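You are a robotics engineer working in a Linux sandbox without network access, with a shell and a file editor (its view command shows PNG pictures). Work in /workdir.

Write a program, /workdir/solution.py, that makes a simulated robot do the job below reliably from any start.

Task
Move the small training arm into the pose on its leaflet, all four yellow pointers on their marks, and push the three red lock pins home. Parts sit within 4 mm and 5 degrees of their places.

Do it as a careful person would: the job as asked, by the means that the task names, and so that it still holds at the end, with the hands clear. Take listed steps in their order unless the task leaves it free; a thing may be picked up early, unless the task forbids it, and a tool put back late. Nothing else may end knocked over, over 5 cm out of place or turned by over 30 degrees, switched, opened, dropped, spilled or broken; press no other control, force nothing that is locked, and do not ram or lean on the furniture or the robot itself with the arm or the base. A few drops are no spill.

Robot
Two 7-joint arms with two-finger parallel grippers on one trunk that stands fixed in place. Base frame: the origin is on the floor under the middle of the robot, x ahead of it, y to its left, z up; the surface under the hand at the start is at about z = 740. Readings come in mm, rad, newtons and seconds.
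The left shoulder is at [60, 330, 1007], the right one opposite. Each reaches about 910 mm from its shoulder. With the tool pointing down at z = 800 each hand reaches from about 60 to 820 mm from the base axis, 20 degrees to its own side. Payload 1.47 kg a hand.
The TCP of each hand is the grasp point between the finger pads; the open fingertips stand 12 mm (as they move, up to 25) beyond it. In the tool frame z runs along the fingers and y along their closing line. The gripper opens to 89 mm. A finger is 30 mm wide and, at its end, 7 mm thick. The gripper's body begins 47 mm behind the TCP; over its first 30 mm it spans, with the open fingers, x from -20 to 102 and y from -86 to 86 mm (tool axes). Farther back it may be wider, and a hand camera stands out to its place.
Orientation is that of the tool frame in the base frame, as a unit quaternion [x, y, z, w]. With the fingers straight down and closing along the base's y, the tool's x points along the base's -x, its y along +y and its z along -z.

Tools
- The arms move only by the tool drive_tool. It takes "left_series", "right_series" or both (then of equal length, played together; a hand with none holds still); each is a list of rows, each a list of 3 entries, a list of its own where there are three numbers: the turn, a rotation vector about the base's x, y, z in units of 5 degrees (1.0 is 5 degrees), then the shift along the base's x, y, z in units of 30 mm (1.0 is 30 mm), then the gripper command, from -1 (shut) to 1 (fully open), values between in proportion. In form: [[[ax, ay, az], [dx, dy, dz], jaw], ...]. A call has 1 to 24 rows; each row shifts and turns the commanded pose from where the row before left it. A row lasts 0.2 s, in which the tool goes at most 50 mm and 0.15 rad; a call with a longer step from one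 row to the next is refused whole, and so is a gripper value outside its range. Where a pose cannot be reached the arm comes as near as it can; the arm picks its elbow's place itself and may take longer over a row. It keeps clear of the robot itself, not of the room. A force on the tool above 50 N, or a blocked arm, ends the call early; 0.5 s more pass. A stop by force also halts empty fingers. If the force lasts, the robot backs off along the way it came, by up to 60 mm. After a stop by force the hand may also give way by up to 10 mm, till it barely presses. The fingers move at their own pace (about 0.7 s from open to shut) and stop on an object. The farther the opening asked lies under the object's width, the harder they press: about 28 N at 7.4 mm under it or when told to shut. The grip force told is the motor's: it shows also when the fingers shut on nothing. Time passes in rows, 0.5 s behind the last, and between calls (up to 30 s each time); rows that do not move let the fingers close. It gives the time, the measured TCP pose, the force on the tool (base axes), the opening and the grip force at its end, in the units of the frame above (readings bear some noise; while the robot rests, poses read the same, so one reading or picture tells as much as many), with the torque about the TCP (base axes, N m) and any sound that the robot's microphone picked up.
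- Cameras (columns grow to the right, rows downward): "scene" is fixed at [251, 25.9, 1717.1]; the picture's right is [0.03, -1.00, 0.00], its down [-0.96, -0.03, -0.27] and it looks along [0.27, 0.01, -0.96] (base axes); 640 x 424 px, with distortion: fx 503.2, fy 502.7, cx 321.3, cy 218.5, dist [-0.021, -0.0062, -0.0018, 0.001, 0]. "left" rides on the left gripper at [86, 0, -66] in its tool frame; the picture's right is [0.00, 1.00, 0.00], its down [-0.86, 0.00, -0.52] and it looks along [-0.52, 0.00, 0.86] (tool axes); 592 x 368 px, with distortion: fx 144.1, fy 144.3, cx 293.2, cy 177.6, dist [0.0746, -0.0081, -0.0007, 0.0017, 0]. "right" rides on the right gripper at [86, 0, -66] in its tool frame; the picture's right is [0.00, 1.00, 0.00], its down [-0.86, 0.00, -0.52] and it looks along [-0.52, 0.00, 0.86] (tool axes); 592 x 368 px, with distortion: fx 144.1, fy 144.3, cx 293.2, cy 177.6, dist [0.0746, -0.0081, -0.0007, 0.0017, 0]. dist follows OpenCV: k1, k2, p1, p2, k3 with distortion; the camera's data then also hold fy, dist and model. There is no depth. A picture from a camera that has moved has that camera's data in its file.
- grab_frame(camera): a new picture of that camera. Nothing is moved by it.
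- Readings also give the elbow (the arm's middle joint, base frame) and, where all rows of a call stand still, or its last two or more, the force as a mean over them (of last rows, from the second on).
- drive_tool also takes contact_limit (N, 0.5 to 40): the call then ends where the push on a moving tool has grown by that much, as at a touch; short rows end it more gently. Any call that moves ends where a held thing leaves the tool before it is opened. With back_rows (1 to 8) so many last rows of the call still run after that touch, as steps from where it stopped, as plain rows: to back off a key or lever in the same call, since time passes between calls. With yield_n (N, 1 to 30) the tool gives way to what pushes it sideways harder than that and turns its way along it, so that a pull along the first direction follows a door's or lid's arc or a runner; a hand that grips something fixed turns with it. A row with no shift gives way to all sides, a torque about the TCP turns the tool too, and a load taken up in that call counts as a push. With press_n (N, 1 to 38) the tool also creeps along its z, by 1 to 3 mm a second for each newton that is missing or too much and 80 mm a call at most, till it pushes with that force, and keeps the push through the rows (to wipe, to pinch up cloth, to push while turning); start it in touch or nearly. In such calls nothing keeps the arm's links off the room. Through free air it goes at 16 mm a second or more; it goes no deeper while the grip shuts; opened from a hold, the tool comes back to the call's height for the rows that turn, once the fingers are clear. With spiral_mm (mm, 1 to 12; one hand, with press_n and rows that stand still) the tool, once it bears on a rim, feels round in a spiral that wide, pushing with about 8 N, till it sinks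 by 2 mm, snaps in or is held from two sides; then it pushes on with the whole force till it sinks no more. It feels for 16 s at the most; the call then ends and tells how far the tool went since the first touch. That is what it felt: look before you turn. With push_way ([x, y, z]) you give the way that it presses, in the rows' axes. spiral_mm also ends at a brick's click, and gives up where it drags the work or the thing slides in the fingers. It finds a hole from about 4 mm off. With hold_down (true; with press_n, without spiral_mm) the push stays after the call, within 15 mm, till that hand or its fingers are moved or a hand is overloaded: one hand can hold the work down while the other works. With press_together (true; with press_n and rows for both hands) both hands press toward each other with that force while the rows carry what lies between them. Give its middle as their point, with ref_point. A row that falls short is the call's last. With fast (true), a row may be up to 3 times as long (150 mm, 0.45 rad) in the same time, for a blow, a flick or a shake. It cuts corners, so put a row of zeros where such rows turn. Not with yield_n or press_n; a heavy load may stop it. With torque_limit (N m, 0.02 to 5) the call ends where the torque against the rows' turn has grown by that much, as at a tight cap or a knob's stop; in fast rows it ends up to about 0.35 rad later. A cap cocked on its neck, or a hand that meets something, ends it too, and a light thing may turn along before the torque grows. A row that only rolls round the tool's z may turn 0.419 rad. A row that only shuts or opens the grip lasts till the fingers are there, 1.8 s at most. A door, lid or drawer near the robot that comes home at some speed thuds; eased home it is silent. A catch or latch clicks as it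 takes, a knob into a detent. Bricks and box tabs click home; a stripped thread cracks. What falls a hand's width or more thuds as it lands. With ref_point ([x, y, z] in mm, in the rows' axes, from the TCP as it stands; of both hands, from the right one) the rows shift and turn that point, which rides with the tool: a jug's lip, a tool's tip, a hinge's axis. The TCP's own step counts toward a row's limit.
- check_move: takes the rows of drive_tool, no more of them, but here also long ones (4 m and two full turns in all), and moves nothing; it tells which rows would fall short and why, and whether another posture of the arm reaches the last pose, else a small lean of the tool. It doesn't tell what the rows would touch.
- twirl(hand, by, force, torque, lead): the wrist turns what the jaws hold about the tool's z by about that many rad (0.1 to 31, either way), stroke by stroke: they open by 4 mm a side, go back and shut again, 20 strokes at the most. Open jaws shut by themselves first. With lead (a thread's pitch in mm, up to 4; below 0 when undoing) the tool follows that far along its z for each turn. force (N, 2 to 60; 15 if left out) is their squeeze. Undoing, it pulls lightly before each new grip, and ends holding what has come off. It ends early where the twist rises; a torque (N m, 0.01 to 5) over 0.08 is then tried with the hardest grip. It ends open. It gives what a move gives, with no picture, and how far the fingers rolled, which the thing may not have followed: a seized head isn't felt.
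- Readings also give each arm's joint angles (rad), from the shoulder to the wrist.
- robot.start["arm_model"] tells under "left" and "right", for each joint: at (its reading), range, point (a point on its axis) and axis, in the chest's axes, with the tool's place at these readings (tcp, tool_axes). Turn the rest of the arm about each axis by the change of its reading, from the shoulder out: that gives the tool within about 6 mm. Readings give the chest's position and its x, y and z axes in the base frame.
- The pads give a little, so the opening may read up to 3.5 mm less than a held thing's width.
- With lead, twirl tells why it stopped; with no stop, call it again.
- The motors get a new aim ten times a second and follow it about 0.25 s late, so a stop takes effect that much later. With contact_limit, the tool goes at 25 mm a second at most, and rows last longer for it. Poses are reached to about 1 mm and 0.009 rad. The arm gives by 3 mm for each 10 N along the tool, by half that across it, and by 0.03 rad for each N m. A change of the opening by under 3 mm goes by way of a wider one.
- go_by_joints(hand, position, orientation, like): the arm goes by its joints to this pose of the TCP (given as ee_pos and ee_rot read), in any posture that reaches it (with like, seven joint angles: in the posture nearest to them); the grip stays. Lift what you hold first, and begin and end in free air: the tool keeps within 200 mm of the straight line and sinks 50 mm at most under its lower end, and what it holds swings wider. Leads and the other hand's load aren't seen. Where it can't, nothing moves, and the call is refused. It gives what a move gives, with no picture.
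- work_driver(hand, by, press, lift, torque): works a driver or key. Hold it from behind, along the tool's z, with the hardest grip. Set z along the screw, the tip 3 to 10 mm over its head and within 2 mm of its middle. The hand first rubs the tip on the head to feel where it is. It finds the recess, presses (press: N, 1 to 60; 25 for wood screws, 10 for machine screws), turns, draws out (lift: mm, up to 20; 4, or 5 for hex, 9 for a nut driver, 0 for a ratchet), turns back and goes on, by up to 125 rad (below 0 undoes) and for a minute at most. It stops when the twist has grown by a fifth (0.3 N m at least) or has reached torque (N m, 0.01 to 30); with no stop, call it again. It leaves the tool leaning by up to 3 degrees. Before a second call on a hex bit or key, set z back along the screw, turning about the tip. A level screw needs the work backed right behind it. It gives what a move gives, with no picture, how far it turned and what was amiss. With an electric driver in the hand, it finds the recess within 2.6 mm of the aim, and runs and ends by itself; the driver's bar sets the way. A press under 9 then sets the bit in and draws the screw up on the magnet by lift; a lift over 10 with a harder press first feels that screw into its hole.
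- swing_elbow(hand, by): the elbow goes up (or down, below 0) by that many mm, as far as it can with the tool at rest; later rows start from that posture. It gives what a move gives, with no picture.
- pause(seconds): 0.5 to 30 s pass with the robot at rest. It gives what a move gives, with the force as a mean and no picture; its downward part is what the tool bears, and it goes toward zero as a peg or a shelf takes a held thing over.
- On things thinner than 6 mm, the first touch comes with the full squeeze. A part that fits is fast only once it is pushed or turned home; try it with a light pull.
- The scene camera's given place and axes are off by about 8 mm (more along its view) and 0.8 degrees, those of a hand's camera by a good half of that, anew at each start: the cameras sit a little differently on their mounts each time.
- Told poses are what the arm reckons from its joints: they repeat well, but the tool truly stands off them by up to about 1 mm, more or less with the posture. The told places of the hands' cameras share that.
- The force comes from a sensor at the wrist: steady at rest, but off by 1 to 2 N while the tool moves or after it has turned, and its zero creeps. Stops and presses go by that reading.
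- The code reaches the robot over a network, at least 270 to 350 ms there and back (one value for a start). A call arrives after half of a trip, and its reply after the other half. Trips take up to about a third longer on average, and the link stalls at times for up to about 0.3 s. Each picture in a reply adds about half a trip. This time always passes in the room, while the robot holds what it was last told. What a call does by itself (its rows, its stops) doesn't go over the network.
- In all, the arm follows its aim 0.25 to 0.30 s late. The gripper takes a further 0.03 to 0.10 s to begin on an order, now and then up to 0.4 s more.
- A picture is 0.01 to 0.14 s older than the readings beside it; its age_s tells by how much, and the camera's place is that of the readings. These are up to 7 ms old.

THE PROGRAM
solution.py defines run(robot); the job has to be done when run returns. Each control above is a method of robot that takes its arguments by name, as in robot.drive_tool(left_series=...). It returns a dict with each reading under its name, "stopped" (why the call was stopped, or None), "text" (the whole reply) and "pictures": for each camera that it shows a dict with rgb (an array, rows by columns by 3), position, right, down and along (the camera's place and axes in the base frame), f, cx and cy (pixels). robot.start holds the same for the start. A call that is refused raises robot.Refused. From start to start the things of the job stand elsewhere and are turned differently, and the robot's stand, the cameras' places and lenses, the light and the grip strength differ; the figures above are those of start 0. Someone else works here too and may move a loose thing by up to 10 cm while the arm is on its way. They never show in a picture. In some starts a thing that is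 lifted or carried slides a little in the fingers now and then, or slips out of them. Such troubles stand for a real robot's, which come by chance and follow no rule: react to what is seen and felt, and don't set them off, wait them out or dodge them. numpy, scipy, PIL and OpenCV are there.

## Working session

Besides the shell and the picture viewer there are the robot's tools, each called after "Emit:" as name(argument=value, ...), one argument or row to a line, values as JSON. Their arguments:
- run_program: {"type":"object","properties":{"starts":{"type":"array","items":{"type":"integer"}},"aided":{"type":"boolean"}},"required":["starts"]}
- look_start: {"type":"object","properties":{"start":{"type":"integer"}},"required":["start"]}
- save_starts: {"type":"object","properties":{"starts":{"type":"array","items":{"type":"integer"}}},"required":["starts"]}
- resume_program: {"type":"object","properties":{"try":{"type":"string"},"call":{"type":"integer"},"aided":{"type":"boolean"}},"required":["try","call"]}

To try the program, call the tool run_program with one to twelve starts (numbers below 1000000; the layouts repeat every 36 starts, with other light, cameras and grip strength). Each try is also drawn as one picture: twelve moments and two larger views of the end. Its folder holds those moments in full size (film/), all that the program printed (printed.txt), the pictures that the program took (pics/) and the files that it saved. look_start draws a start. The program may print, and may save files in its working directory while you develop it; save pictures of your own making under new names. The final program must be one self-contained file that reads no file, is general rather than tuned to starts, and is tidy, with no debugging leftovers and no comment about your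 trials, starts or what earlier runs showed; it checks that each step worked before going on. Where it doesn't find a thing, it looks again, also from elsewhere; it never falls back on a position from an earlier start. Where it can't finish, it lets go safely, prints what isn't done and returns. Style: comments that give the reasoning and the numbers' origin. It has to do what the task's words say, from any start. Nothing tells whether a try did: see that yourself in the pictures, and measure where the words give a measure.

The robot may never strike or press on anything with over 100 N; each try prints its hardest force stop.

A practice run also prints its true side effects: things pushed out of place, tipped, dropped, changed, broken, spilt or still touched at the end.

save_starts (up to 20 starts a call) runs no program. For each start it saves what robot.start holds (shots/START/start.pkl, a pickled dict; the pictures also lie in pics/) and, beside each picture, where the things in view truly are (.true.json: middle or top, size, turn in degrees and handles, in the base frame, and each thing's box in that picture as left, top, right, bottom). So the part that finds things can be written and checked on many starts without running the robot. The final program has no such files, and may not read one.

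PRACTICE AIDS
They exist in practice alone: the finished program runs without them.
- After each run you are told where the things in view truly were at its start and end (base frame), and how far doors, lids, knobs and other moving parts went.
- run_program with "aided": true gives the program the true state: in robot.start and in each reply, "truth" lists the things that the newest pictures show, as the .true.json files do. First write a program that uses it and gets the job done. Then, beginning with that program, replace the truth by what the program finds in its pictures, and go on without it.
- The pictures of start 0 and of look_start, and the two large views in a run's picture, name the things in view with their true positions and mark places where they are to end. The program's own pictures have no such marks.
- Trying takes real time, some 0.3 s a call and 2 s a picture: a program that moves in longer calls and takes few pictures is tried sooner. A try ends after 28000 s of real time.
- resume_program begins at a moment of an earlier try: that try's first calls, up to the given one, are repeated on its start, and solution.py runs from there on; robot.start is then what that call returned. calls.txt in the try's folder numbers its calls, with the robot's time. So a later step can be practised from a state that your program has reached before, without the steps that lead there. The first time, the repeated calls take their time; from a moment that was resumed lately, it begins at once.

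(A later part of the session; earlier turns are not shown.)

View /tmp/a.png

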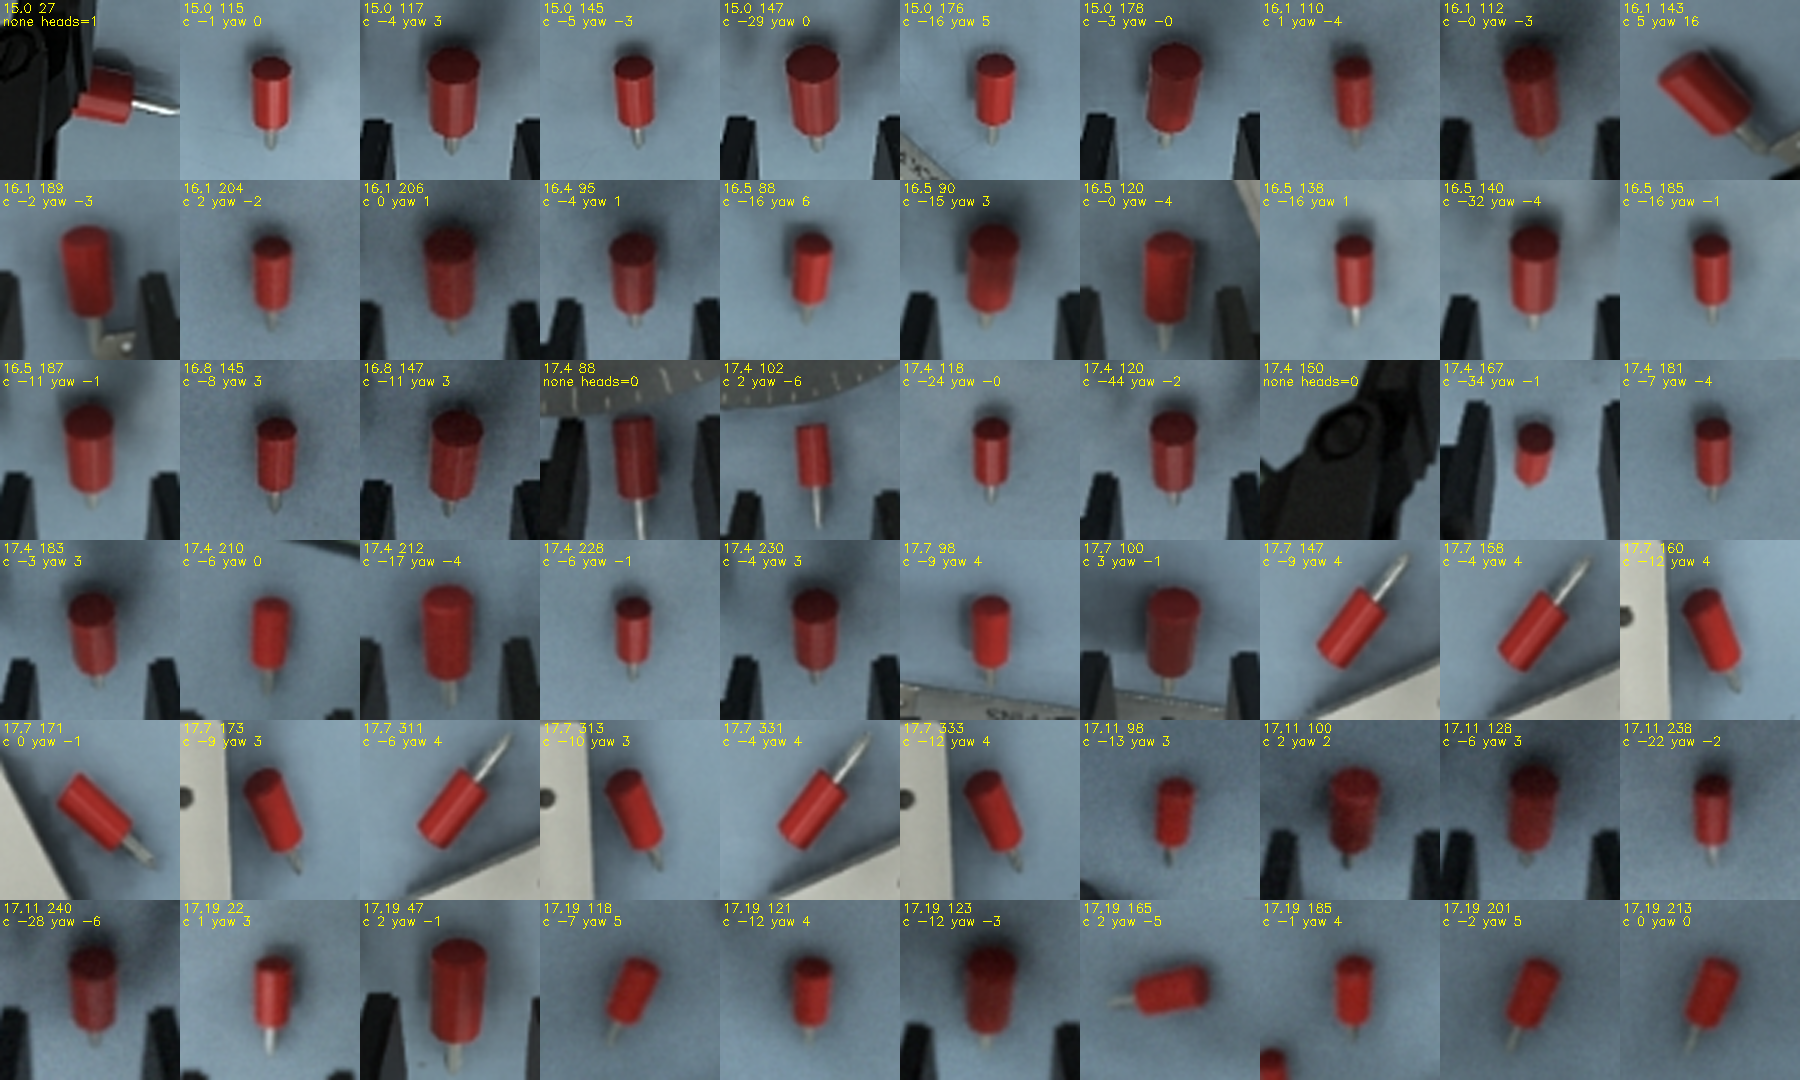

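```bash
cd /workdir && cat build.sh && wc -l src/*.py && cat src/a_geom.py src/b_model.py
```

```text
#!/bin/sh
cd /workdir; cat src/a_geom.py src/b_model.py src/c_vision.py src/c2_find.py src/d_robot.py src/e_job.py > solution.py
[ "$1" = final ] || cat dev/wrap.py >> solution.py
python -m py_compile solution.py
  142 src/a_geom.py
   88 src/b_model.py
  318 src/c2_find.py
  185 src/c_vision.py
  263 src/d_robot.py
  493 src/e_job.py
 1489 total
import copy
import itertools

import cv2
import numpy as np
from scipy import ndimage
from scipy.linalg import block_diag
from scipy.spatial.transform import Rotation

TABLE = 740.0                       # height of the work surface, from the task
UP = np.array([0.0, 0.0, 1.0])


class Trouble(Exception):
    """A step did not work; the message says which."""


# ---------------------------------------------------------------- poses
# A pose is a 4 x 4 matrix in mm. Angles are in degrees unless said otherwise.

def unit(v):
    v = np.asarray(v, float)
    return v / np.maximum(np.linalg.norm(v, axis=-1, keepdims=True), 1e-12)


def shift(x=0.0, y=0.0, z=0.0):
    pose = np.eye(4)
    pose[:3, 3] = x, y, z
    return pose


def turn(x=0.0, y=0.0, z=0.0):
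    """The pose that turns by this rotation vector."""
    pose = np.eye(4)
    pose[:3, :3] = cv2.Rodrigues(np.radians([x, y, z]))[0]
    return pose


def pose_from(origin, z, x):
    """The pose with this z axis whose x axis is nearest to the given one."""
    z = unit(z)
    x = unit(x - z * np.dot(z, x))
    pose = shift(*origin)
    pose[:3, :3] = np.column_stack([x, np.cross(z, x), z])
    return pose


def heading(azimuth, dip=0.0):
    """The unit vector at this angle from the base's x, dipping below the level."""
    azimuth, dip = np.radians([azimuth, dip])
    return np.array([np.cos(azimuth) * np.cos(dip), np.sin(azimuth) * np.cos(dip), -np.sin(dip)])


def place(pose, points):
    return np.asarray(points, float) @ pose[:3, :3].T + pose[:3, 3]


def local(pose, points):
    return (np.asarray(points, float) - pose[:3, 3]) @ pose[:3, :3]


def step_between(a, b):
    """The shift and the rotation vector, in base axes, that take pose a to pose b."""
    spin = Rotation.from_matrix(b[:3, :3] @ a[:3, :3].T).as_rotvec(degrees=True)
    return b[:3, 3] - a[:3, 3], spin


def blend(a, b, count):
    """So many even steps along the straight way from a to b, without a."""
    way, spin = step_between(a, b)
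    parts = np.arange(1, count + 1)[:, None] / count
    poses = np.tile(a, (count, 1, 1))
    poses[:, :3, :3] = Rotation.from_rotvec(parts * spin, degrees=True).as_matrix() @ a[:3, :3]
    poses[:, :3, 3] += parts * way
    return list(poses)


def evenly(count):
    """The middles of so many equal parts of the span from -1 to 1."""
    count = int(count)
    return [(2 * i + 1) / count - 1 for i in range(count)]


class Solid:
    """A box with its edges along z rounded outward by a radius: also a cylinder or a bar.

    Its look, if it has one, is the mix of red, green and blue that is higher on it than beside it.
    """

    def __init__(self, pose, x, y, z, radius=0.0, look=None):
        spans = np.array([x, y, z], float)
        self.pose = pose @ shift(*spans.mean(1))
        self.half = np.abs(spans[:, 1] - spans[:, 0]) / 2
        self.radius, self.look = radius, look

    def distance(self, points):
        x, y, z = np.moveaxis(np.abs(local(self.pose, points)) - self.half, -1, 0)
        flat = np.hypot(np.maximum(x, 0), np.maximum(y, 0)) + np.minimum(np.maximum(x, y), 0)
        flat = flat - self.radius
        return np.hypot(np.maximum(flat, 0), np.maximum(z, 0)) + np.minimum(np.maximum(flat, z), 0)

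    def outline(self, eye):
        """Points of the outline that this eye sees, in the solid's own axes.

        Each is a spot of the box (-1 to 1 on each axis), the wall's normal and the outline's course.
        """
        eye = local(self.pose, eye)
        count = int(7 * np.sqrt(self.radius))       # small rounds are sampled more densely
        normals = [heading(360 * (i + 0.5) / count) for i in range(count)]
        spots = [np.sign(normal) for normal in normals]
        for axis, side in itertools.product((0, 1), (-1, 1)):
            for part in evenly(self.half[1 - axis] / 2):
                normals.append(side * np.eye(3)[axis])
                spots.append(normals[-1] + part * np.eye(3)[1 - axis])
        spots, normals = np.array(spots), np.array(normals)
        # Where the wall faces the eye, the outline runs along the far face's rim.
        facing = np.sum((eye - spots * self.half) * normals, 1) - self.radius
        spots[:, 2] = -np.sign(facing) * np.sign(eye[2])
        points = list(zip(spots, normals, np.cross(UP, normals)))
        # It passes from one rim to the other where the sight grazes a corner of the wall.
        for *signs, side in itertools.product((-1, 1), repeat=3):
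            x, y = eye[:2] - signs * self.half[:2]
            spread = np.arccos(min(1, self.radius / np.hypot(x, y)))
            normal = heading(np.degrees(np.arctan2(y, x) + side * spread))
            if (normal[:2] * signs > 0).all():
                points += [([*signs, part], normal, UP) for part in evenly(self.half[2] / 2)]
        return points

    def hull(self):
        """Points that span the solid."""
        normals = np.array([heading(azimuth) for azimuth in range(15, 360, 30)])
        rim = np.sign(normals) * self.half + self.radius * normals
        return place(self.pose, np.vstack([rim - UP * self.half, rim + UP * self.half]))


def distance_to(solids, points):
    nearest = np.full(np.shape(points)[:-1], np.inf)
    for solid in solids:
        nearest = np.minimum(nearest, solid.distance(points))
    return nearest


# ---------------------------------------------------------------- the things of the job
# Their sizes were measured by fitting these shapes to close pictures from many sides.

DARK = -np.ones(3) / 3
LIGHT = -DARK
WARM = np.array([0.7, 0.0, -0.7])   # yellow, brass and orange against grey or blue
GREY = np.array([0.7, 0.0, -1.0])   # the dial against the blue mat or white paper
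RED = np.array([0.8, -0.8, 0.0])
MAT_COLOUR = np.array([110.0, 132.0, 145.0])    # the bench's blue mat, as seen with no colour cast

JOINT_NAMES = ("turntable", "shoulder", "elbow", "wrist")   # in the leaflet's order
ON_MARKS = np.array([0.0, 75.0, -50.0, -60.0])  # where each scale carries its yellow mark
JOINT_RANGES = [(-60, 60), (30, 120), (-105, 20), (-80, 80)]

# The frames of the base and the turntable stand on the table, with x toward the yellow mark and
# the yellow pointer. A link's frame has x along the link and z along its joint's axis, pointing
# into the face that carries the scales and the bushes.
BASE, TURNTABLE, HOUSING, UPPER_ARM, FOREARM, CLAW = range(6)
AXIS = (0, 0)
DIAL_HEIGHT = 50.0
ARM_PARTS = {                       # link, spans along x, y and z, radius, look
    "foot": (BASE, AXIS, AXIS, (0, 38), 75),
    "dial": (BASE, AXIS, AXIS, (38, 50), 100, GREY),
    "dial hole": (BASE, (80.3, 80.3), AXIS, (50, 50), 3.3, DARK),
    "dial mark": (BASE, (95.6, 95.6), AXIS, (50, 50), 3, WARM),
    "disc": (TURNTABLE, AXIS, AXIS, (55.5, 55.5), 62.5, LIGHT),
    "pointer": (TURNTABLE, (55, 84), (-12, 12), (55, 57), 0, WARM),
    "pointer's nose": (TURNTABLE, (83, 87), (-12, 12), (52, 58), 0),
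    "pointer's bush": (TURNTABLE, (80.3, 80.3), AXIS, (57, 61), 7),
    "pointer's hole": (TURNTABLE, (80.3, 80.3), AXIS, (61, 61), 3.2, DARK),
    "shoulder drum": (HOUSING, AXIS, AXIS, (-18, 18), 36),
    "shoulder block": (HOUSING, (-36, 36), (-37, 0), (-18, 18), 0),
    "shoulder plate": (UPPER_ARM, (0, 30), AXIS, (-22.3, -20.3), 11.8, LIGHT),
    "shoulder hub": (UPPER_ARM, AXIS, AXIS, (-23.6, -22.3), 9.5, DARK),
    "shoulder bush": (UPPER_ARM, (28, 28), AXIS, (-27, -22.3), 7, WARM),
    "upper arm": (UPPER_ARM, (30, 85), (-12.5, 12.5), (-23, 23), 0),
    "elbow plate": (UPPER_ARM, (85, 115), AXIS, (-22.3, -20.3), 11.8, LIGHT),
    "elbow hub": (UPPER_ARM, (115, 115), AXIS, (-23.6, -22.3), 9.5, DARK),
    "elbow bush": (UPPER_ARM, (87, 87), AXIS, (-27, -22.3), 7, WARM),
    "elbow drum": (FOREARM, AXIS, AXIS, (-18, 18), 36, DARK),
    "elbow mark": (FOREARM, (25.5, 25.5), (-21.4, -21.4), (-18, -18), 2.3, WARM),
    "forearm": (FOREARM, (20, 80), (-12, 12), (-16.5, 16.5), 0),
    "wrist plate": (FOREARM, (80, 100), AXIS, (-15.8, -13.8), 11.2, LIGHT),
    "wrist hub": (FOREARM, (100, 100), AXIS, (-17.9, -15.8), 9.2, DARK),
    "wrist drum": (CLAW, AXIS, AXIS, (-12, 12), 24.8, DARK),
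    "wrist mark": (CLAW, (-19.2, -19.2), (11.1, 11.1), (-12, -12), 2.3, WARM),
    "claw": (CLAW, (20, 45), (-10.2, 10.2), (-11.4, 11.4), 0, WARM),
    "prongs": (CLAW, (40, 72), (-7, 7), (-11.4, 11.4), 0, WARM),
}

LEAFLET_WIDTH, LEAFLET_HEIGHT, LEAFLET_LEAN = 440.0, 340.0, 36.0
RACK_HEIGHT = 26.0

# A pin's frame lies where its head meets its shank, with x toward the tip.
HEAD_RADIUS, HEAD_LENGTH, SHANK_LENGTH = 8.0, 28.0, 20.0
# The frames of pins that are home. The turntable is locked first, as the push on the other two
# pins would turn it; the lower of those comes next, while there is room above it for the fingers.
SEATS = {
    "turntable": (TURNTABLE, pose_from([80.3, 0, 62], [1, 0, 0], -UP)),
    "shoulder": (UPPER_ARM, pose_from([28, 0, -27], [1, 0, 0], UP)),
    "elbow": (UPPER_ARM, pose_from([87, 0, -27], [1, 0, 0], UP)),
}


def link_frames(stand, angles):
    """The frames of the training arm. Its stand is x, y, the rise over the table and the yaw.

    At a yaw of 0 the posed arm points along y, and the dial's mark lies 134 degrees right of x.
    """
    upright = shift(stand[0], stand[1], TABLE + stand[2]) @ turn(z=stand[3])
    base = upright @ turn(z=-134.2)
    spin = turn(z=angles[0])
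    housing = upright @ spin @ pose_from([0, 0, 92], [1, 0, 0], [0, 1, 0])
    upper_arm = housing @ turn(z=angles[1])
    forearm = upper_arm @ shift(115) @ turn(z=angles[2])
    claw = forearm @ shift(100) @ turn(z=angles[3])
    return np.array([base, base @ spin, housing, upper_arm, forearm, claw])


def arm_solids(stand, angles):
    frames = link_frames(stand, angles)
    return [Solid(frames[link], *shape) for link, *shape in ARM_PARTS.values()]


def pin_head(pin):
    return Solid(pin @ turn(y=90), AXIS, AXIS, (-HEAD_LENGTH, 0), HEAD_RADIUS, RED)
```

```bash
cd /workdir && cat src/c_vision.py
```

```text
# ---------------------------------------------------------------- pictures

OUT_OF_SIGHT = -1000.0


def fingertip(opening):
    """How far the fingertips stand beyond the TCP: they swing back as they open. Felt on the table."""
    return np.interp(opening, [30, 55, 89], [25.0, 22.0, 12.0])


def gripper_solids(tool, opening):
    """What a hand camera sees of its gripper: pads, their ribs, knuckles, levers and the body."""
    solids = [Solid(tool, (-28, 28), (-50, 50), (-62, -46))]
    for side in (0, 180):
        finger = tool @ turn(z=side) @ shift(0, opening / 2, fingertip(opening))
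        solids += [Solid(finger, (-14.7, 14.7), (0, 8), (-44, -1), look=DARK),
                   Solid(finger, (-10, 10), (5, 15), (-44, -14)),
                   Solid(finger, (-15, 15), (-0.5, 20), (-65, -42)),
                   Solid(finger, (-10, 10), (20, 50), (-70, -58))]
    return solids


def camera_pose(picture):
    return pose_from(picture["position"], picture["along"], np.array(picture["right"]))


class View:
    """One picture with its camera, which may ride on a hand."""

    def __init__(self, picture, hand=None):
        self.rgb = picture["rgb"].astype(np.float32)
        self.told = self.pose = camera_pose(picture)
        self.focus = np.array([picture["f"], picture.get("fy", picture["f"])])
        self.middle = np.array([picture["cx"], picture["cy"]])
        self.bend = np.array(picture.get("dist", np.zeros(5)), float)
        self.gripper = []
        if hand:
            self.rgb *= hand.gains
            self.side, self.tool = hand.side, self.told @ np.linalg.inv(hand.camera)
            self.gripper = gripper_solids(self.tool, hand.width())

    def mount(self, error):
        """Corrects the camera's told pose by a shift and a turn in its own axes."""
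        self.pose = self.told @ shift(*error[:3]) @ turn(*error[3:])
        return self

    def with_fingers(self):
        """The same view, in which what lies at the fingers counts too."""
        view = copy.copy(self)
        view.gripper = []
        return view

    def pixels(self, points):
        """Where the points show; far outside the picture for those out of the lens's field."""
        x, y, depth = np.moveaxis(local(self.pose, points), -1, 0)
        x, y = x / np.maximum(depth, 1e-3), y / np.maximum(depth, 1e-3)
        k1, k2, p1, p2 = self.bend[:4]
        r2 = x * x + y * y
        gain = 1 + k1 * r2 + k2 * r2 * r2
        bent = np.stack([x * gain + 2 * p1 * x * y + p2 * (r2 + 2 * x * x),
                         y * gain + 2 * p2 * x * y + p1 * (r2 + 2 * y * y)], -1)
        # Beyond the picture's corners the distortion's formula folds back inward.
        return np.where(r2[..., None] < 5, bent * self.focus + self.middle, OUT_OF_SIGHT)

    def on_level(self, pixel, height):
        """The point at this height that a pixel shows."""
        ray = cv2.undistortPoints(((pixel - self.middle) / self.focus)[None], np.eye(3), self.bend)
        eye, ray = self.pose[:3, 3], self.pose[:3, :3] @ [*ray.ravel(), 1]
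        return eye + ray * (height - eye[2]) / min(ray[2], -1e-3)

    def colours(self, pixels):
        where = np.moveaxis(pixels[..., ::-1], -1, 0)
        return np.stack([ndimage.map_coordinates(self.rgb[..., i], where, order=1, mode="nearest")
                         for i in range(3)], -1)

    def silhouette(self, solids):
        """The pixels that these solids cover."""
        covered = np.zeros(self.rgb.shape[:2], np.uint8)
        for solid in solids:
            corners = self.pixels(solid.hull())
            corners = np.int32(16 * corners[corners[:, 0] > OUT_OF_SIGHT])
            if len(corners):
                cv2.fillConvexPoly(covered, cv2.convexHull(corners), 1, shift=4)
        return covered > 0

    def shows(self, pixels):
        """Which pixels lie in the picture and well clear of the camera's own gripper."""
        free = cv2.erode(np.uint8(~self.silhouette(self.gripper)), np.ones((7, 7))) > 0
        return ndimage.map_coordinates(free, np.moveaxis(pixels[..., ::-1], -1, 0), order=0)

    def hidden(self, points, solids):
        """Which points have a solid in their line of sight, tried at growing steps."""
        steps = 0.6 + np.arange(30) ** 1.55
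        sight = points[:, None] + steps[:, None] * unit(self.pose[:3, 3] - points)[:, None]
        return distance_to(solids, sight).min(1) < -0.1

    def edges(self, pixels, across, looks, reach):
        """How many pixels along `across` the steepest fall of each look lies, and how steep it is."""
        steps = np.arange(-np.ceil(reach.max(initial=1)) - 1, np.ceil(reach.max(initial=1)) + 1.1, 0.5)
        along = across[:, ::-1] * [1, -1]
        lines = pixels[:, None] + steps[:, None] * across[:, None]
        colours = sum(self.colours(lines + aside * along[:, None]) for aside in (-0.8, 0, 0.8)) / 3
        fall = -2 * ndimage.gaussian_filter1d(np.sum(colours * looks[:, None], 2), 1.2, order=1)
        # Of two like edges the nearer one is taken.
        peaks = (fall[:, 1:-1] >= fall[:, :-2]) & (fall[:, 1:-1] >= fall[:, 2:])
        worth = peaks * fall[:, 1:-1] * np.maximum(0, 1 - (steps[1:-1] / (reach[:, None] + 0.5)) ** 2)
        best = worth.argmax(1)
        before, top, after = (fall[np.arange(len(best)), best + i] for i in range(3))
        summit = 0.25 * (after - before) / np.maximum(2 * top - before - after, 1e-6)
        return steps[best + 1] + np.clip(summit, -0.25, 0.25), np.where(worth.max(1) > 0, top, 0)


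class Trace:
    """The points of the solids' outlines that a view shows, each with the nearest edge."""

    def __init__(self, view, solids, hiders, reach):
        rows = [(i, *point) for i, solid in enumerate(solids) if solid.look is not None
                for point in solid.outline(view.pose[:3, 3])]
        columns = [np.array(column) for column in zip(*rows)]
        self.owner, self.spots, self.normals, _ = columns
        points = self.points(solids)
        seen = view.shows(view.pixels(points))
        seen[seen] = ~view.hidden(points[seen], [*solids, *hiders])
        self.owner, self.spots, self.normals, course = (column[seen] for column in columns)
        self.view, self.pixels = view, view.pixels(points[seen])
        ahead, outward = (view.pixels(self.points(solids, 0.1 * way)) - self.pixels
                          for way in (course, self.normals))
        across = unit(ahead)[:, ::-1] * [1, -1]
        self.across = across * np.sign(np.sum(across * outward, 1, keepdims=True))
        self.reach = np.clip(reach * view.focus[0] / local(view.pose, points[seen])[:, 2], 1.5, 25)
        looks = np.array([solids[i].look for i in self.owner]).reshape(-1, 3)
        self.offset, steepness = view.edges(self.pixels, self.across, looks, self.reach)
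        # Falls under 2 grey levels a pixel are the camera's grain; from 6 on an edge is plain.
        self.trust = np.clip((steepness - 2) / 4, 0, 1)

    def points(self, solids, beyond=0.0):
        poses, halves, radii = (np.array(values)[self.owner] for values in
                                zip(*[(s.pose, s.half, [s.radius]) for s in solids]))
        inside = self.spots * halves + radii * self.normals + beyond
        return (poses[:, :3, :3] @ inside[..., None])[..., 0] + poses[:, :3, 3]

    def moved(self, solids):
        """By how many pixels the outlines move outward with the solids in these other places."""
        return np.sum((self.view.pixels(self.points(solids)) - self.pixels) * self.across, 1)


class Fit:
    """The numbers at which a model's outlines lie best on the edges in the views.

    model(numbers) gives the solids and may correct the views' cameras. doubt is the covariance of
    the guess, and edges are first sought `reach` mm to each side.
    """

    EDGE_ERROR = 1.2                # pixels; generous, since neighbouring points err alike

    def __init__(self, views, model, guess, doubt, reach, hiders=()):
        numbers, prior = np.array(guess, float), np.linalg.inv(doubt)
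        for span in np.geomspace(reach, 2, int(2 + 2 * np.log(reach))):
            solids = model(numbers)
            traces = [Trace(view, solids, hiders, span) for view in views]
            offset, trust, width, self.owner = (
                np.concatenate([getattr(trace, name) for trace in traces])
                for name in ("offset", "trust", "reach", "owner"))
            slopes = np.empty((len(offset), len(numbers)))
            for i, nudge in enumerate(0.01 * np.eye(len(numbers))):
                solids = model(numbers + nudge)
                slopes[:, i] = np.concatenate([trace.moved(solids) for trace in traces]) / 0.01
            left = offset
            # Weights that fall off ever faster drop the edges that belong to something else.
            for share in (1.0, 0.6, 0.4, 0.25, 0.25):
                weighted = slopes.T * trust / (1 + (left / (share * width)) ** 2) ** 1.5 / self.EDGE_ERROR ** 2
                self.doubt = np.linalg.inv(prior + weighted @ slopes)
                change = self.doubt @ (weighted @ offset + prior @ (guess - numbers))
                left = offset - slopes @ change
            numbers = numbers + change
        model(numbers)
        self.numbers = numbers
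        self.on_edge = (trust > 0.3) & (np.abs(left) < 0.5 * width)

    def share(self, *solids):
        """Which part of the outline in sight lies on edges, of these solids or of all."""
        counted = np.isin(self.owner, solids) | (not solids)
        return self.on_edge[counted].sum() / max(counted.sum(), 10)
```

```bash
cd /workdir && cat src/c2_find.py
```

```text
# ---------------------------------------------------------------- finding things

def tint(colours, mix):
    """A mix of red, green and blue as a share of the brightness, so that shade hardly matters."""
    return colours @ np.asarray(mix, np.float32) / (colours.sum(-1) + 30)


# Each of these tells, from 0 to 1, how well colours match a material.

def yellow(colours):
    return np.clip(np.minimum(tint(colours, WARM), tint(colours, (0, 1, -1))) / 0.25, 0, 1)


def green(colours):
    return np.clip(np.minimum(tint(colours, (-1, 1, 0)), tint(colours, (0, 1, -1))) / 0.15, 0, 1)


def orange(colours):
    return np.clip(np.minimum(tint(colours, (1, -1, 0)), 3 * tint(colours, (0, 1, -1))) / 0.2, 0, 1)


def black(colours):
    return np.clip((100 - colours.max(-1)) / 60, 0, 1)


def mat(colours):
    blue = np.minimum(tint(colours, (-1, 0, 1)), 3 * tint(colours, (0, -1, 1)))
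    return np.clip((blue - 0.025) / 0.03, 0, 1)     # the mat has 0.085, grey things have 0


def paper(colours):
    return (1 - mat(colours)) * np.clip((colours.min(-1) - 70) / 40, 0, 1)


def is_red(colours):
    return (tint(colours, (1, -1, 0)) > 0.15) & (tint(colours, (1, -3, 2)) > 0.12)


def summed(views, points, measure):
    """The sum, over the views that show each point, of a measure of its colour."""
    total = 0.0
    for view in views:
        pixels = view.pixels(points)
        total = total + view.shows(pixels) * measure(view.colours(pixels))
    return total


def grid(*axes):
    return np.array(list(itertools.product(*axes)), float)


def ring(count):
    return np.array([heading(360 * i / count) for i in range(count)])


def balance_colours(views):
    """Takes a camera's cast out of its views, by the bare mat before the robot. Gives the gains."""
    spots = grid(range(380, 600, 10), range(-300, 150, 10), [TABLE])
    seen = [view.colours(view.pixels(spots))[view.shows(view.pixels(spots))] for view in views]
    gains = MAT_COLOUR / np.median(np.vstack(seen), axis=0)
    for view in views:
        view.rgb *= gains
    return gains


def find_mount(views):
    """How a hand camera truly sits, from where it sees its own black fingers. Gives a Fit."""
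    fingers, view = views[0].gripper, views[0].with_fingers()
    # What stays dark while the hand moves is the gripper.
    view.rgb = np.max([each.rgb for each in views], axis=0)

    def model(error):
        view.mount(error)
        return fingers

    trace = Trace(view, model(np.zeros(6)), [], 1)

    def contrast(error):
        pixels = view.pixels(trace.points(model(error)))
        inner, outer = (view.colours(pixels + aside * trace.across) @ LIGHT for aside in (-2.5, 2.5))
        return np.sum(np.minimum(outer, 100) - np.minimum(inner, 100))

    shifts = range(-12, 13, 2)
    guess = max(grid(shifts, shifts, range(-12, 13, 4), [0], [0], [0]), key=contrast)
    # The task gives half a degree for the mount's turn; its shift is left to the picture.
    return Fit([view], model, guess, np.diag([5, 5, 5, 0.5, 0.5, 0.5]) ** 2, 3)


def dial_places(views):
    """Where the dial may stand, the likeliest first: circles with a rim all round and no mat inside."""
    middles = grid(range(400, 900, 6), range(-550, 350, 6), [TABLE + 46])
    score = 0.0
    for view in views:
        inner, outer = (view.pixels(middles[:, None] + radius * ring(24)) for radius in (92, 109))
        colours, shown = view.colours(inner), view.shows(inner)
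        rim = view.shows(outer) * np.clip((colours - view.colours(outer)) @ GREY / 20, -1, 1)
        score = score + np.sum(shown * (rim - mat(colours)), 1)
    for _ in range(12):
        best = middles[score.argmax()]
        yield best[:2]
        score[np.linalg.norm(middles - best, axis=1) < 10] = -np.inf


def find_angles(views, stand):
    """Rough joint angles: those that put the coloured parts on their colours."""
    def score(frames, link, spots, measure):
        points = np.array([place(frame[link], spots) for frame in frames])
        return summed(views, points, measure).mean(-1)

    tried = [np.arange(low, high + 1, 4) for low, high in JOINT_RANGES]
    frames = [link_frames(stand, [angle, 0, 0, 0]) for angle in tried[0]]
    first = tried[0][score(frames, TURNTABLE, grid((60, 70, 80), (-8, 0, 8), [57]), yellow).argmax()]
    pairs = grid(tried[1], tried[2])
    frames = [link_frames(stand, [first, *pair, 0]) for pair in pairs]
    claws = [place(turn(z=angle), grid((32, 42, 60), (-5, 5), (-8, 8))) for angle in tried[3]]
    links = (score(frames, FOREARM, 29 * ring(8), black) + score(frames, CLAW, 19 * ring(8), black)
             + score(frames, FOREARM, grid((45, 55, 65), [9], (-6, 6)), green))
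    total = links[:, None] + score(frames, CLAW, claws, orange)
    pair, last = np.unravel_index(total.argmax(), total.shape)
    return np.array([first, *pairs[pair], tried[3][last]])


def best_white(views, frames, inside, outside):
    """The frame in which the spots inside are white while their partners outside are mat."""
    inner, outer = (np.array([place(frame, spots) for frame in frames]) for spots in (inside, outside))
    return frames[(summed(views, inner, paper) * summed(views, outer, mat)).sum(1).argmax()]


def find_leaflet(views, stand):
    """The leaflet with the space behind it: first the line of its foot, then its left end."""
    along = range(-100, 120, 10)
    feet = [shift(stand[0] + back, stand[1] + 200, TABLE) @ turn(z=yaw)
            for back, yaw in grid(range(30, 240, 3), range(-24, 25, 2))]
    foot = best_white(views, feet, grid((4, 50), along, [0]), grid((-4, -12), along, [0]))
    ends = [foot @ shift(y=y) @ turn(y=LEAFLET_LEAN) for y in range(0, 330, 4)]
    heights = range(0, 50, 5)
    end = best_white(views, ends, grid([0], (-4, -30), heights), grid([0], (4, 10), heights))
    return Solid(end, (0, 400), (-LEAFLET_WIDTH, 10), (-100, LEAFLET_HEIGHT))


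def find_rack(views, stand):
    """The pins' empty rack, a white bar that is screwed to the bench left of the training arm."""
    tops = [shift(stand[0] + x, stand[1] + y, TABLE + RACK_HEIGHT)
            for x, y in grid(range(-200, 20, 3), range(180, 420, 4))]
    rim = np.vstack([grid((-1, 1), evenly(10), [0]), grid(evenly(3), (-1, 1), [0])])
    # Its front is white too, so the mat is sought farther off on that side.
    top = best_white(views, tops, rim * [10, 61, 0], rim * [28, 86, 0] - [9, 0, 0])
    return Solid(top, (-14, 14), (-66, 66), (-RACK_HEIGHT, 0))


def find_fixtures(views, stand):
    """What stands round the training arm. The bench's fixed fittings count as keep-out spaces."""
    bench = shift(stand[0], stand[1], TABLE)
    boards = bench @ shift(150) @ turn(y=20)
    return [find_leaflet(views, stand), find_rack(views, stand),
            Solid(bench, (70, 400), (-600, -165), (0, 75)),         # the motor trainer
            Solid(boards, (0, 300), (-700, -140), (0, 400)),        # its board
            Solid(boards, (0, 300), (550, 1500), (0, 400)),         # the kits' boards
            Solid(bench, (320, 900), (-700, 1500), (0, 2000)),      # the room's back wall
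            Solid(bench, (-1500, 900), (-1200, -635), (0, 2000))]   # its side wall


def red_patches(view):
    """The pixels of each patch in the pins' red. The claw's orange has more green than blue."""
    labels, count = ndimage.label(is_red(cv2.GaussianBlur(view.rgb, (0, 0), 0.6)))
    sizes = np.bincount(labels.ravel())
    return [labels == label for label in range(1, count + 1) if sizes[label] >= 8]


def overlap(a, b):
    return np.count_nonzero(a & b) / max(np.count_nonzero(a | b), 1)


def lying_pin(middle, yaw):
    """The frame of a pin whose head has this middle."""
    return shift(*middle) @ turn(z=yaw) @ shift(HEAD_LENGTH / 2)


def loose_heads(view, arm):
    """The middles of the pins' heads that lie on the mat or the dial, each with its red patch."""
    seated = ndimage.binary_dilation(view.silhouette(arm.pins()), iterations=4)
    heads = []
    for patch in red_patches(view):
        pixel = np.array(ndimage.center_of_mass(patch)[::-1])
        middle = view.on_level(pixel, TABLE + DIAL_HEIGHT + HEAD_RADIUS)
        if np.linalg.norm(middle[:2] - arm.stand[:2]) > 95:
            middle = view.on_level(pixel, TABLE + HEAD_RADIUS)
            around = view.pixels(middle + 35 * ring(16))
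            around = around[view.shows(around)]
            if not len(around) or mat(view.colours(around)).mean() < 0.35:
                continue            # a print on a leaflet, or a part of the kit on the next table
        size = patch.sum() / max(view.silhouette([pin_head(lying_pin(middle, 0))]).sum(), 1)
        # The motor trainer's leads, one of them red, begin 220 mm right of the training arm.
        if 0.2 < size < 2.2 and middle[1] > arm.stand[1] - 220 and not (patch & seated).any():
            heads.append((middle, patch))
    return heads


def shank_contrast(view, pin):
    """How much the place of this pin's shank differs in colour from what lies to both sides."""
    points = place(pin, grid(range(4, 17, 2), (-7, 0, 7), [0])).reshape(-1, 3, 3)
    pixels = view.pixels(points)
    seen = view.shows(pixels[:, 1]) & ~view.hidden(points[:, 1] - 3 * pin[:3, 0], [pin_head(pin)])
    colours = view.colours(pixels[seen])
    return np.linalg.norm(colours[:, ::2] - colours[:, 1:2], axis=2).min(1).sum() / max(seen.sum(), 2)


def study_pin(view, arm, near):
    """The frame of the pin that lies near a point, and how plainly its shank shows; or None."""
    heads = [head for head in loose_heads(view, arm) if np.linalg.norm(head[0] - near) < 35]
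    if not heads:
        return None, 0
    middle, patch = min(heads, key=lambda head: np.linalg.norm(head[0] - near))

    def model(numbers):
        return [pin_head(lying_pin([*numbers[:2], middle[2]], numbers[2]))]

    def likeness(numbers):
        return overlap(view.silhouette(model(numbers)), patch)

    guess = max(grid(middle[:1], middle[1:2], range(0, 180, 6)), key=likeness)
    x, y, yaw = Fit([view], model, guess, np.diag([3, 3, 8]) ** 2, 4, arm.solids()).numbers
    if likeness([x, y, yaw]) < 0.6:
        return None, 0
    pins = [lying_pin([x, y, middle[2]], yaw + end) for end in (0, 180)]
    contrasts = [shank_contrast(view, pin) for pin in pins]
    return pins[np.argmax(contrasts)], np.ptp(contrasts)


def seated_depth(views, seat):
    """How deep a pin sits in a bush: 0 when home, less when it stands out, None with no pin."""
    def model(numbers):
        return [pin_head(seat @ shift(*numbers))]

    def redness(numbers):
        covered = [view.rgb[view.silhouette(model(numbers)) & ~view.silhouette(view.gripper)]
                   for view in views]
        return sum(is_red(colours).sum() for colours in covered) / max(sum(map(len, covered)), 1)

    guess = max(grid(range(-18, 3, 2), [0], [0]), key=redness)
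    if redness(guess) < 0.35:
        return None
    return Fit(views, model, guess, np.diag([3, 0.3, 0.3]) ** 2, 3).numbers[0]


def held_pin(view, grip):
    """How far the held pin has slid from its grip: along itself, across, and its tilt."""
    middle = view.tool @ np.linalg.inv(grip) @ shift(-HEAD_LENGTH / 2)

    def model(numbers):
        return [pin_head(middle @ shift(*numbers[:3]) @ turn(y=numbers[3]) @ shift(HEAD_LENGTH / 2))]

    fit = Fit([view.with_fingers()], model, np.zeros(4), np.diag([3, 1, 3, 10]) ** 2, 5)
    return fit.numbers, fit.share()


class TrainingArm:
    """Where the training arm stands and how it is bent, kept up to date from the right camera.

    The camera's mount is fitted along with it, so every view from a new side betters both.
    """

    ON_EDGES = 0.5      # a right fit has two thirds of its outline on edges, a wrong one a third

    def __init__(self, views, mount):
        self.depths = {}            # of the pins that are in their bushes, by the joint's name
        self.doubt = block_diag(np.diag([8, 8, 1, 5, 6, 8, 10, 20]) ** 2, mount.doubt)
        for middle in dial_places(views):
            stand = [*middle, 0, 0]
            angles = find_angles([view.mount(mount.numbers) for view in views], stand)
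            self.stand, self.angles, self.mount = np.array(stand), angles, mount.numbers
            if self.refine(views, reach=14):
                return
        raise Trouble("the training arm is not in sight")

    def refine(self, views, reach=4, hiders=()):
        """Takes in new views. Gives False, and changes nothing, if they do not show the arm so."""
        def model(numbers):
            for view in views:
                view.mount(numbers[8:])
            return arm_solids(numbers[:4], numbers[4:8])

        # Told poses are off by some tenths of a mm, each posture its own way, and any joint may
        # have given a little since the last look.
        doubt = self.doubt + np.diag([0.4, 0.4, 0.4, 0.03, 0.5, 0.7, 0.7, 1.5] + [0.01] * 6) ** 2
        fit = Fit(views, model, np.r_[self.stand, self.angles, self.mount], doubt, reach,
                  [*self.pins(), *hiders])
        if fit.share() < self.ON_EDGES:
            return False
        self.stand, self.angles, self.mount = np.split(fit.numbers, [4, 8])
        self.doubt = fit.doubt
        return True

    def turned(self, joint, angle):
        """Notes that a joint was turned to about this angle."""
        self.angles[joint] = angle
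        self.doubt[4 + joint, 4 + joint] += 3.0 ** 2

    def frame(self, link, joint=0, angle=None):
        """A link's frame, as it is or as it would be with one joint at another angle."""
        angles = self.angles.copy()
        if angle is not None:
            angles[joint] = angle
        return link_frames(self.stand, angles)[link]

    def seat(self, name):
        link, seat = SEATS[name]
        return self.frame(link) @ seat

    def pins(self):
        return [pin_head(self.seat(name) @ shift(depth)) for name, depth in self.depths.items()]

    def solids(self, before_link=CLAW + 1):
        links = [part[0] for part in ARM_PARTS.values()]
        return [solid for solid, link in zip(arm_solids(self.stand, self.angles), links)
                if link < before_link] + self.pins()
```

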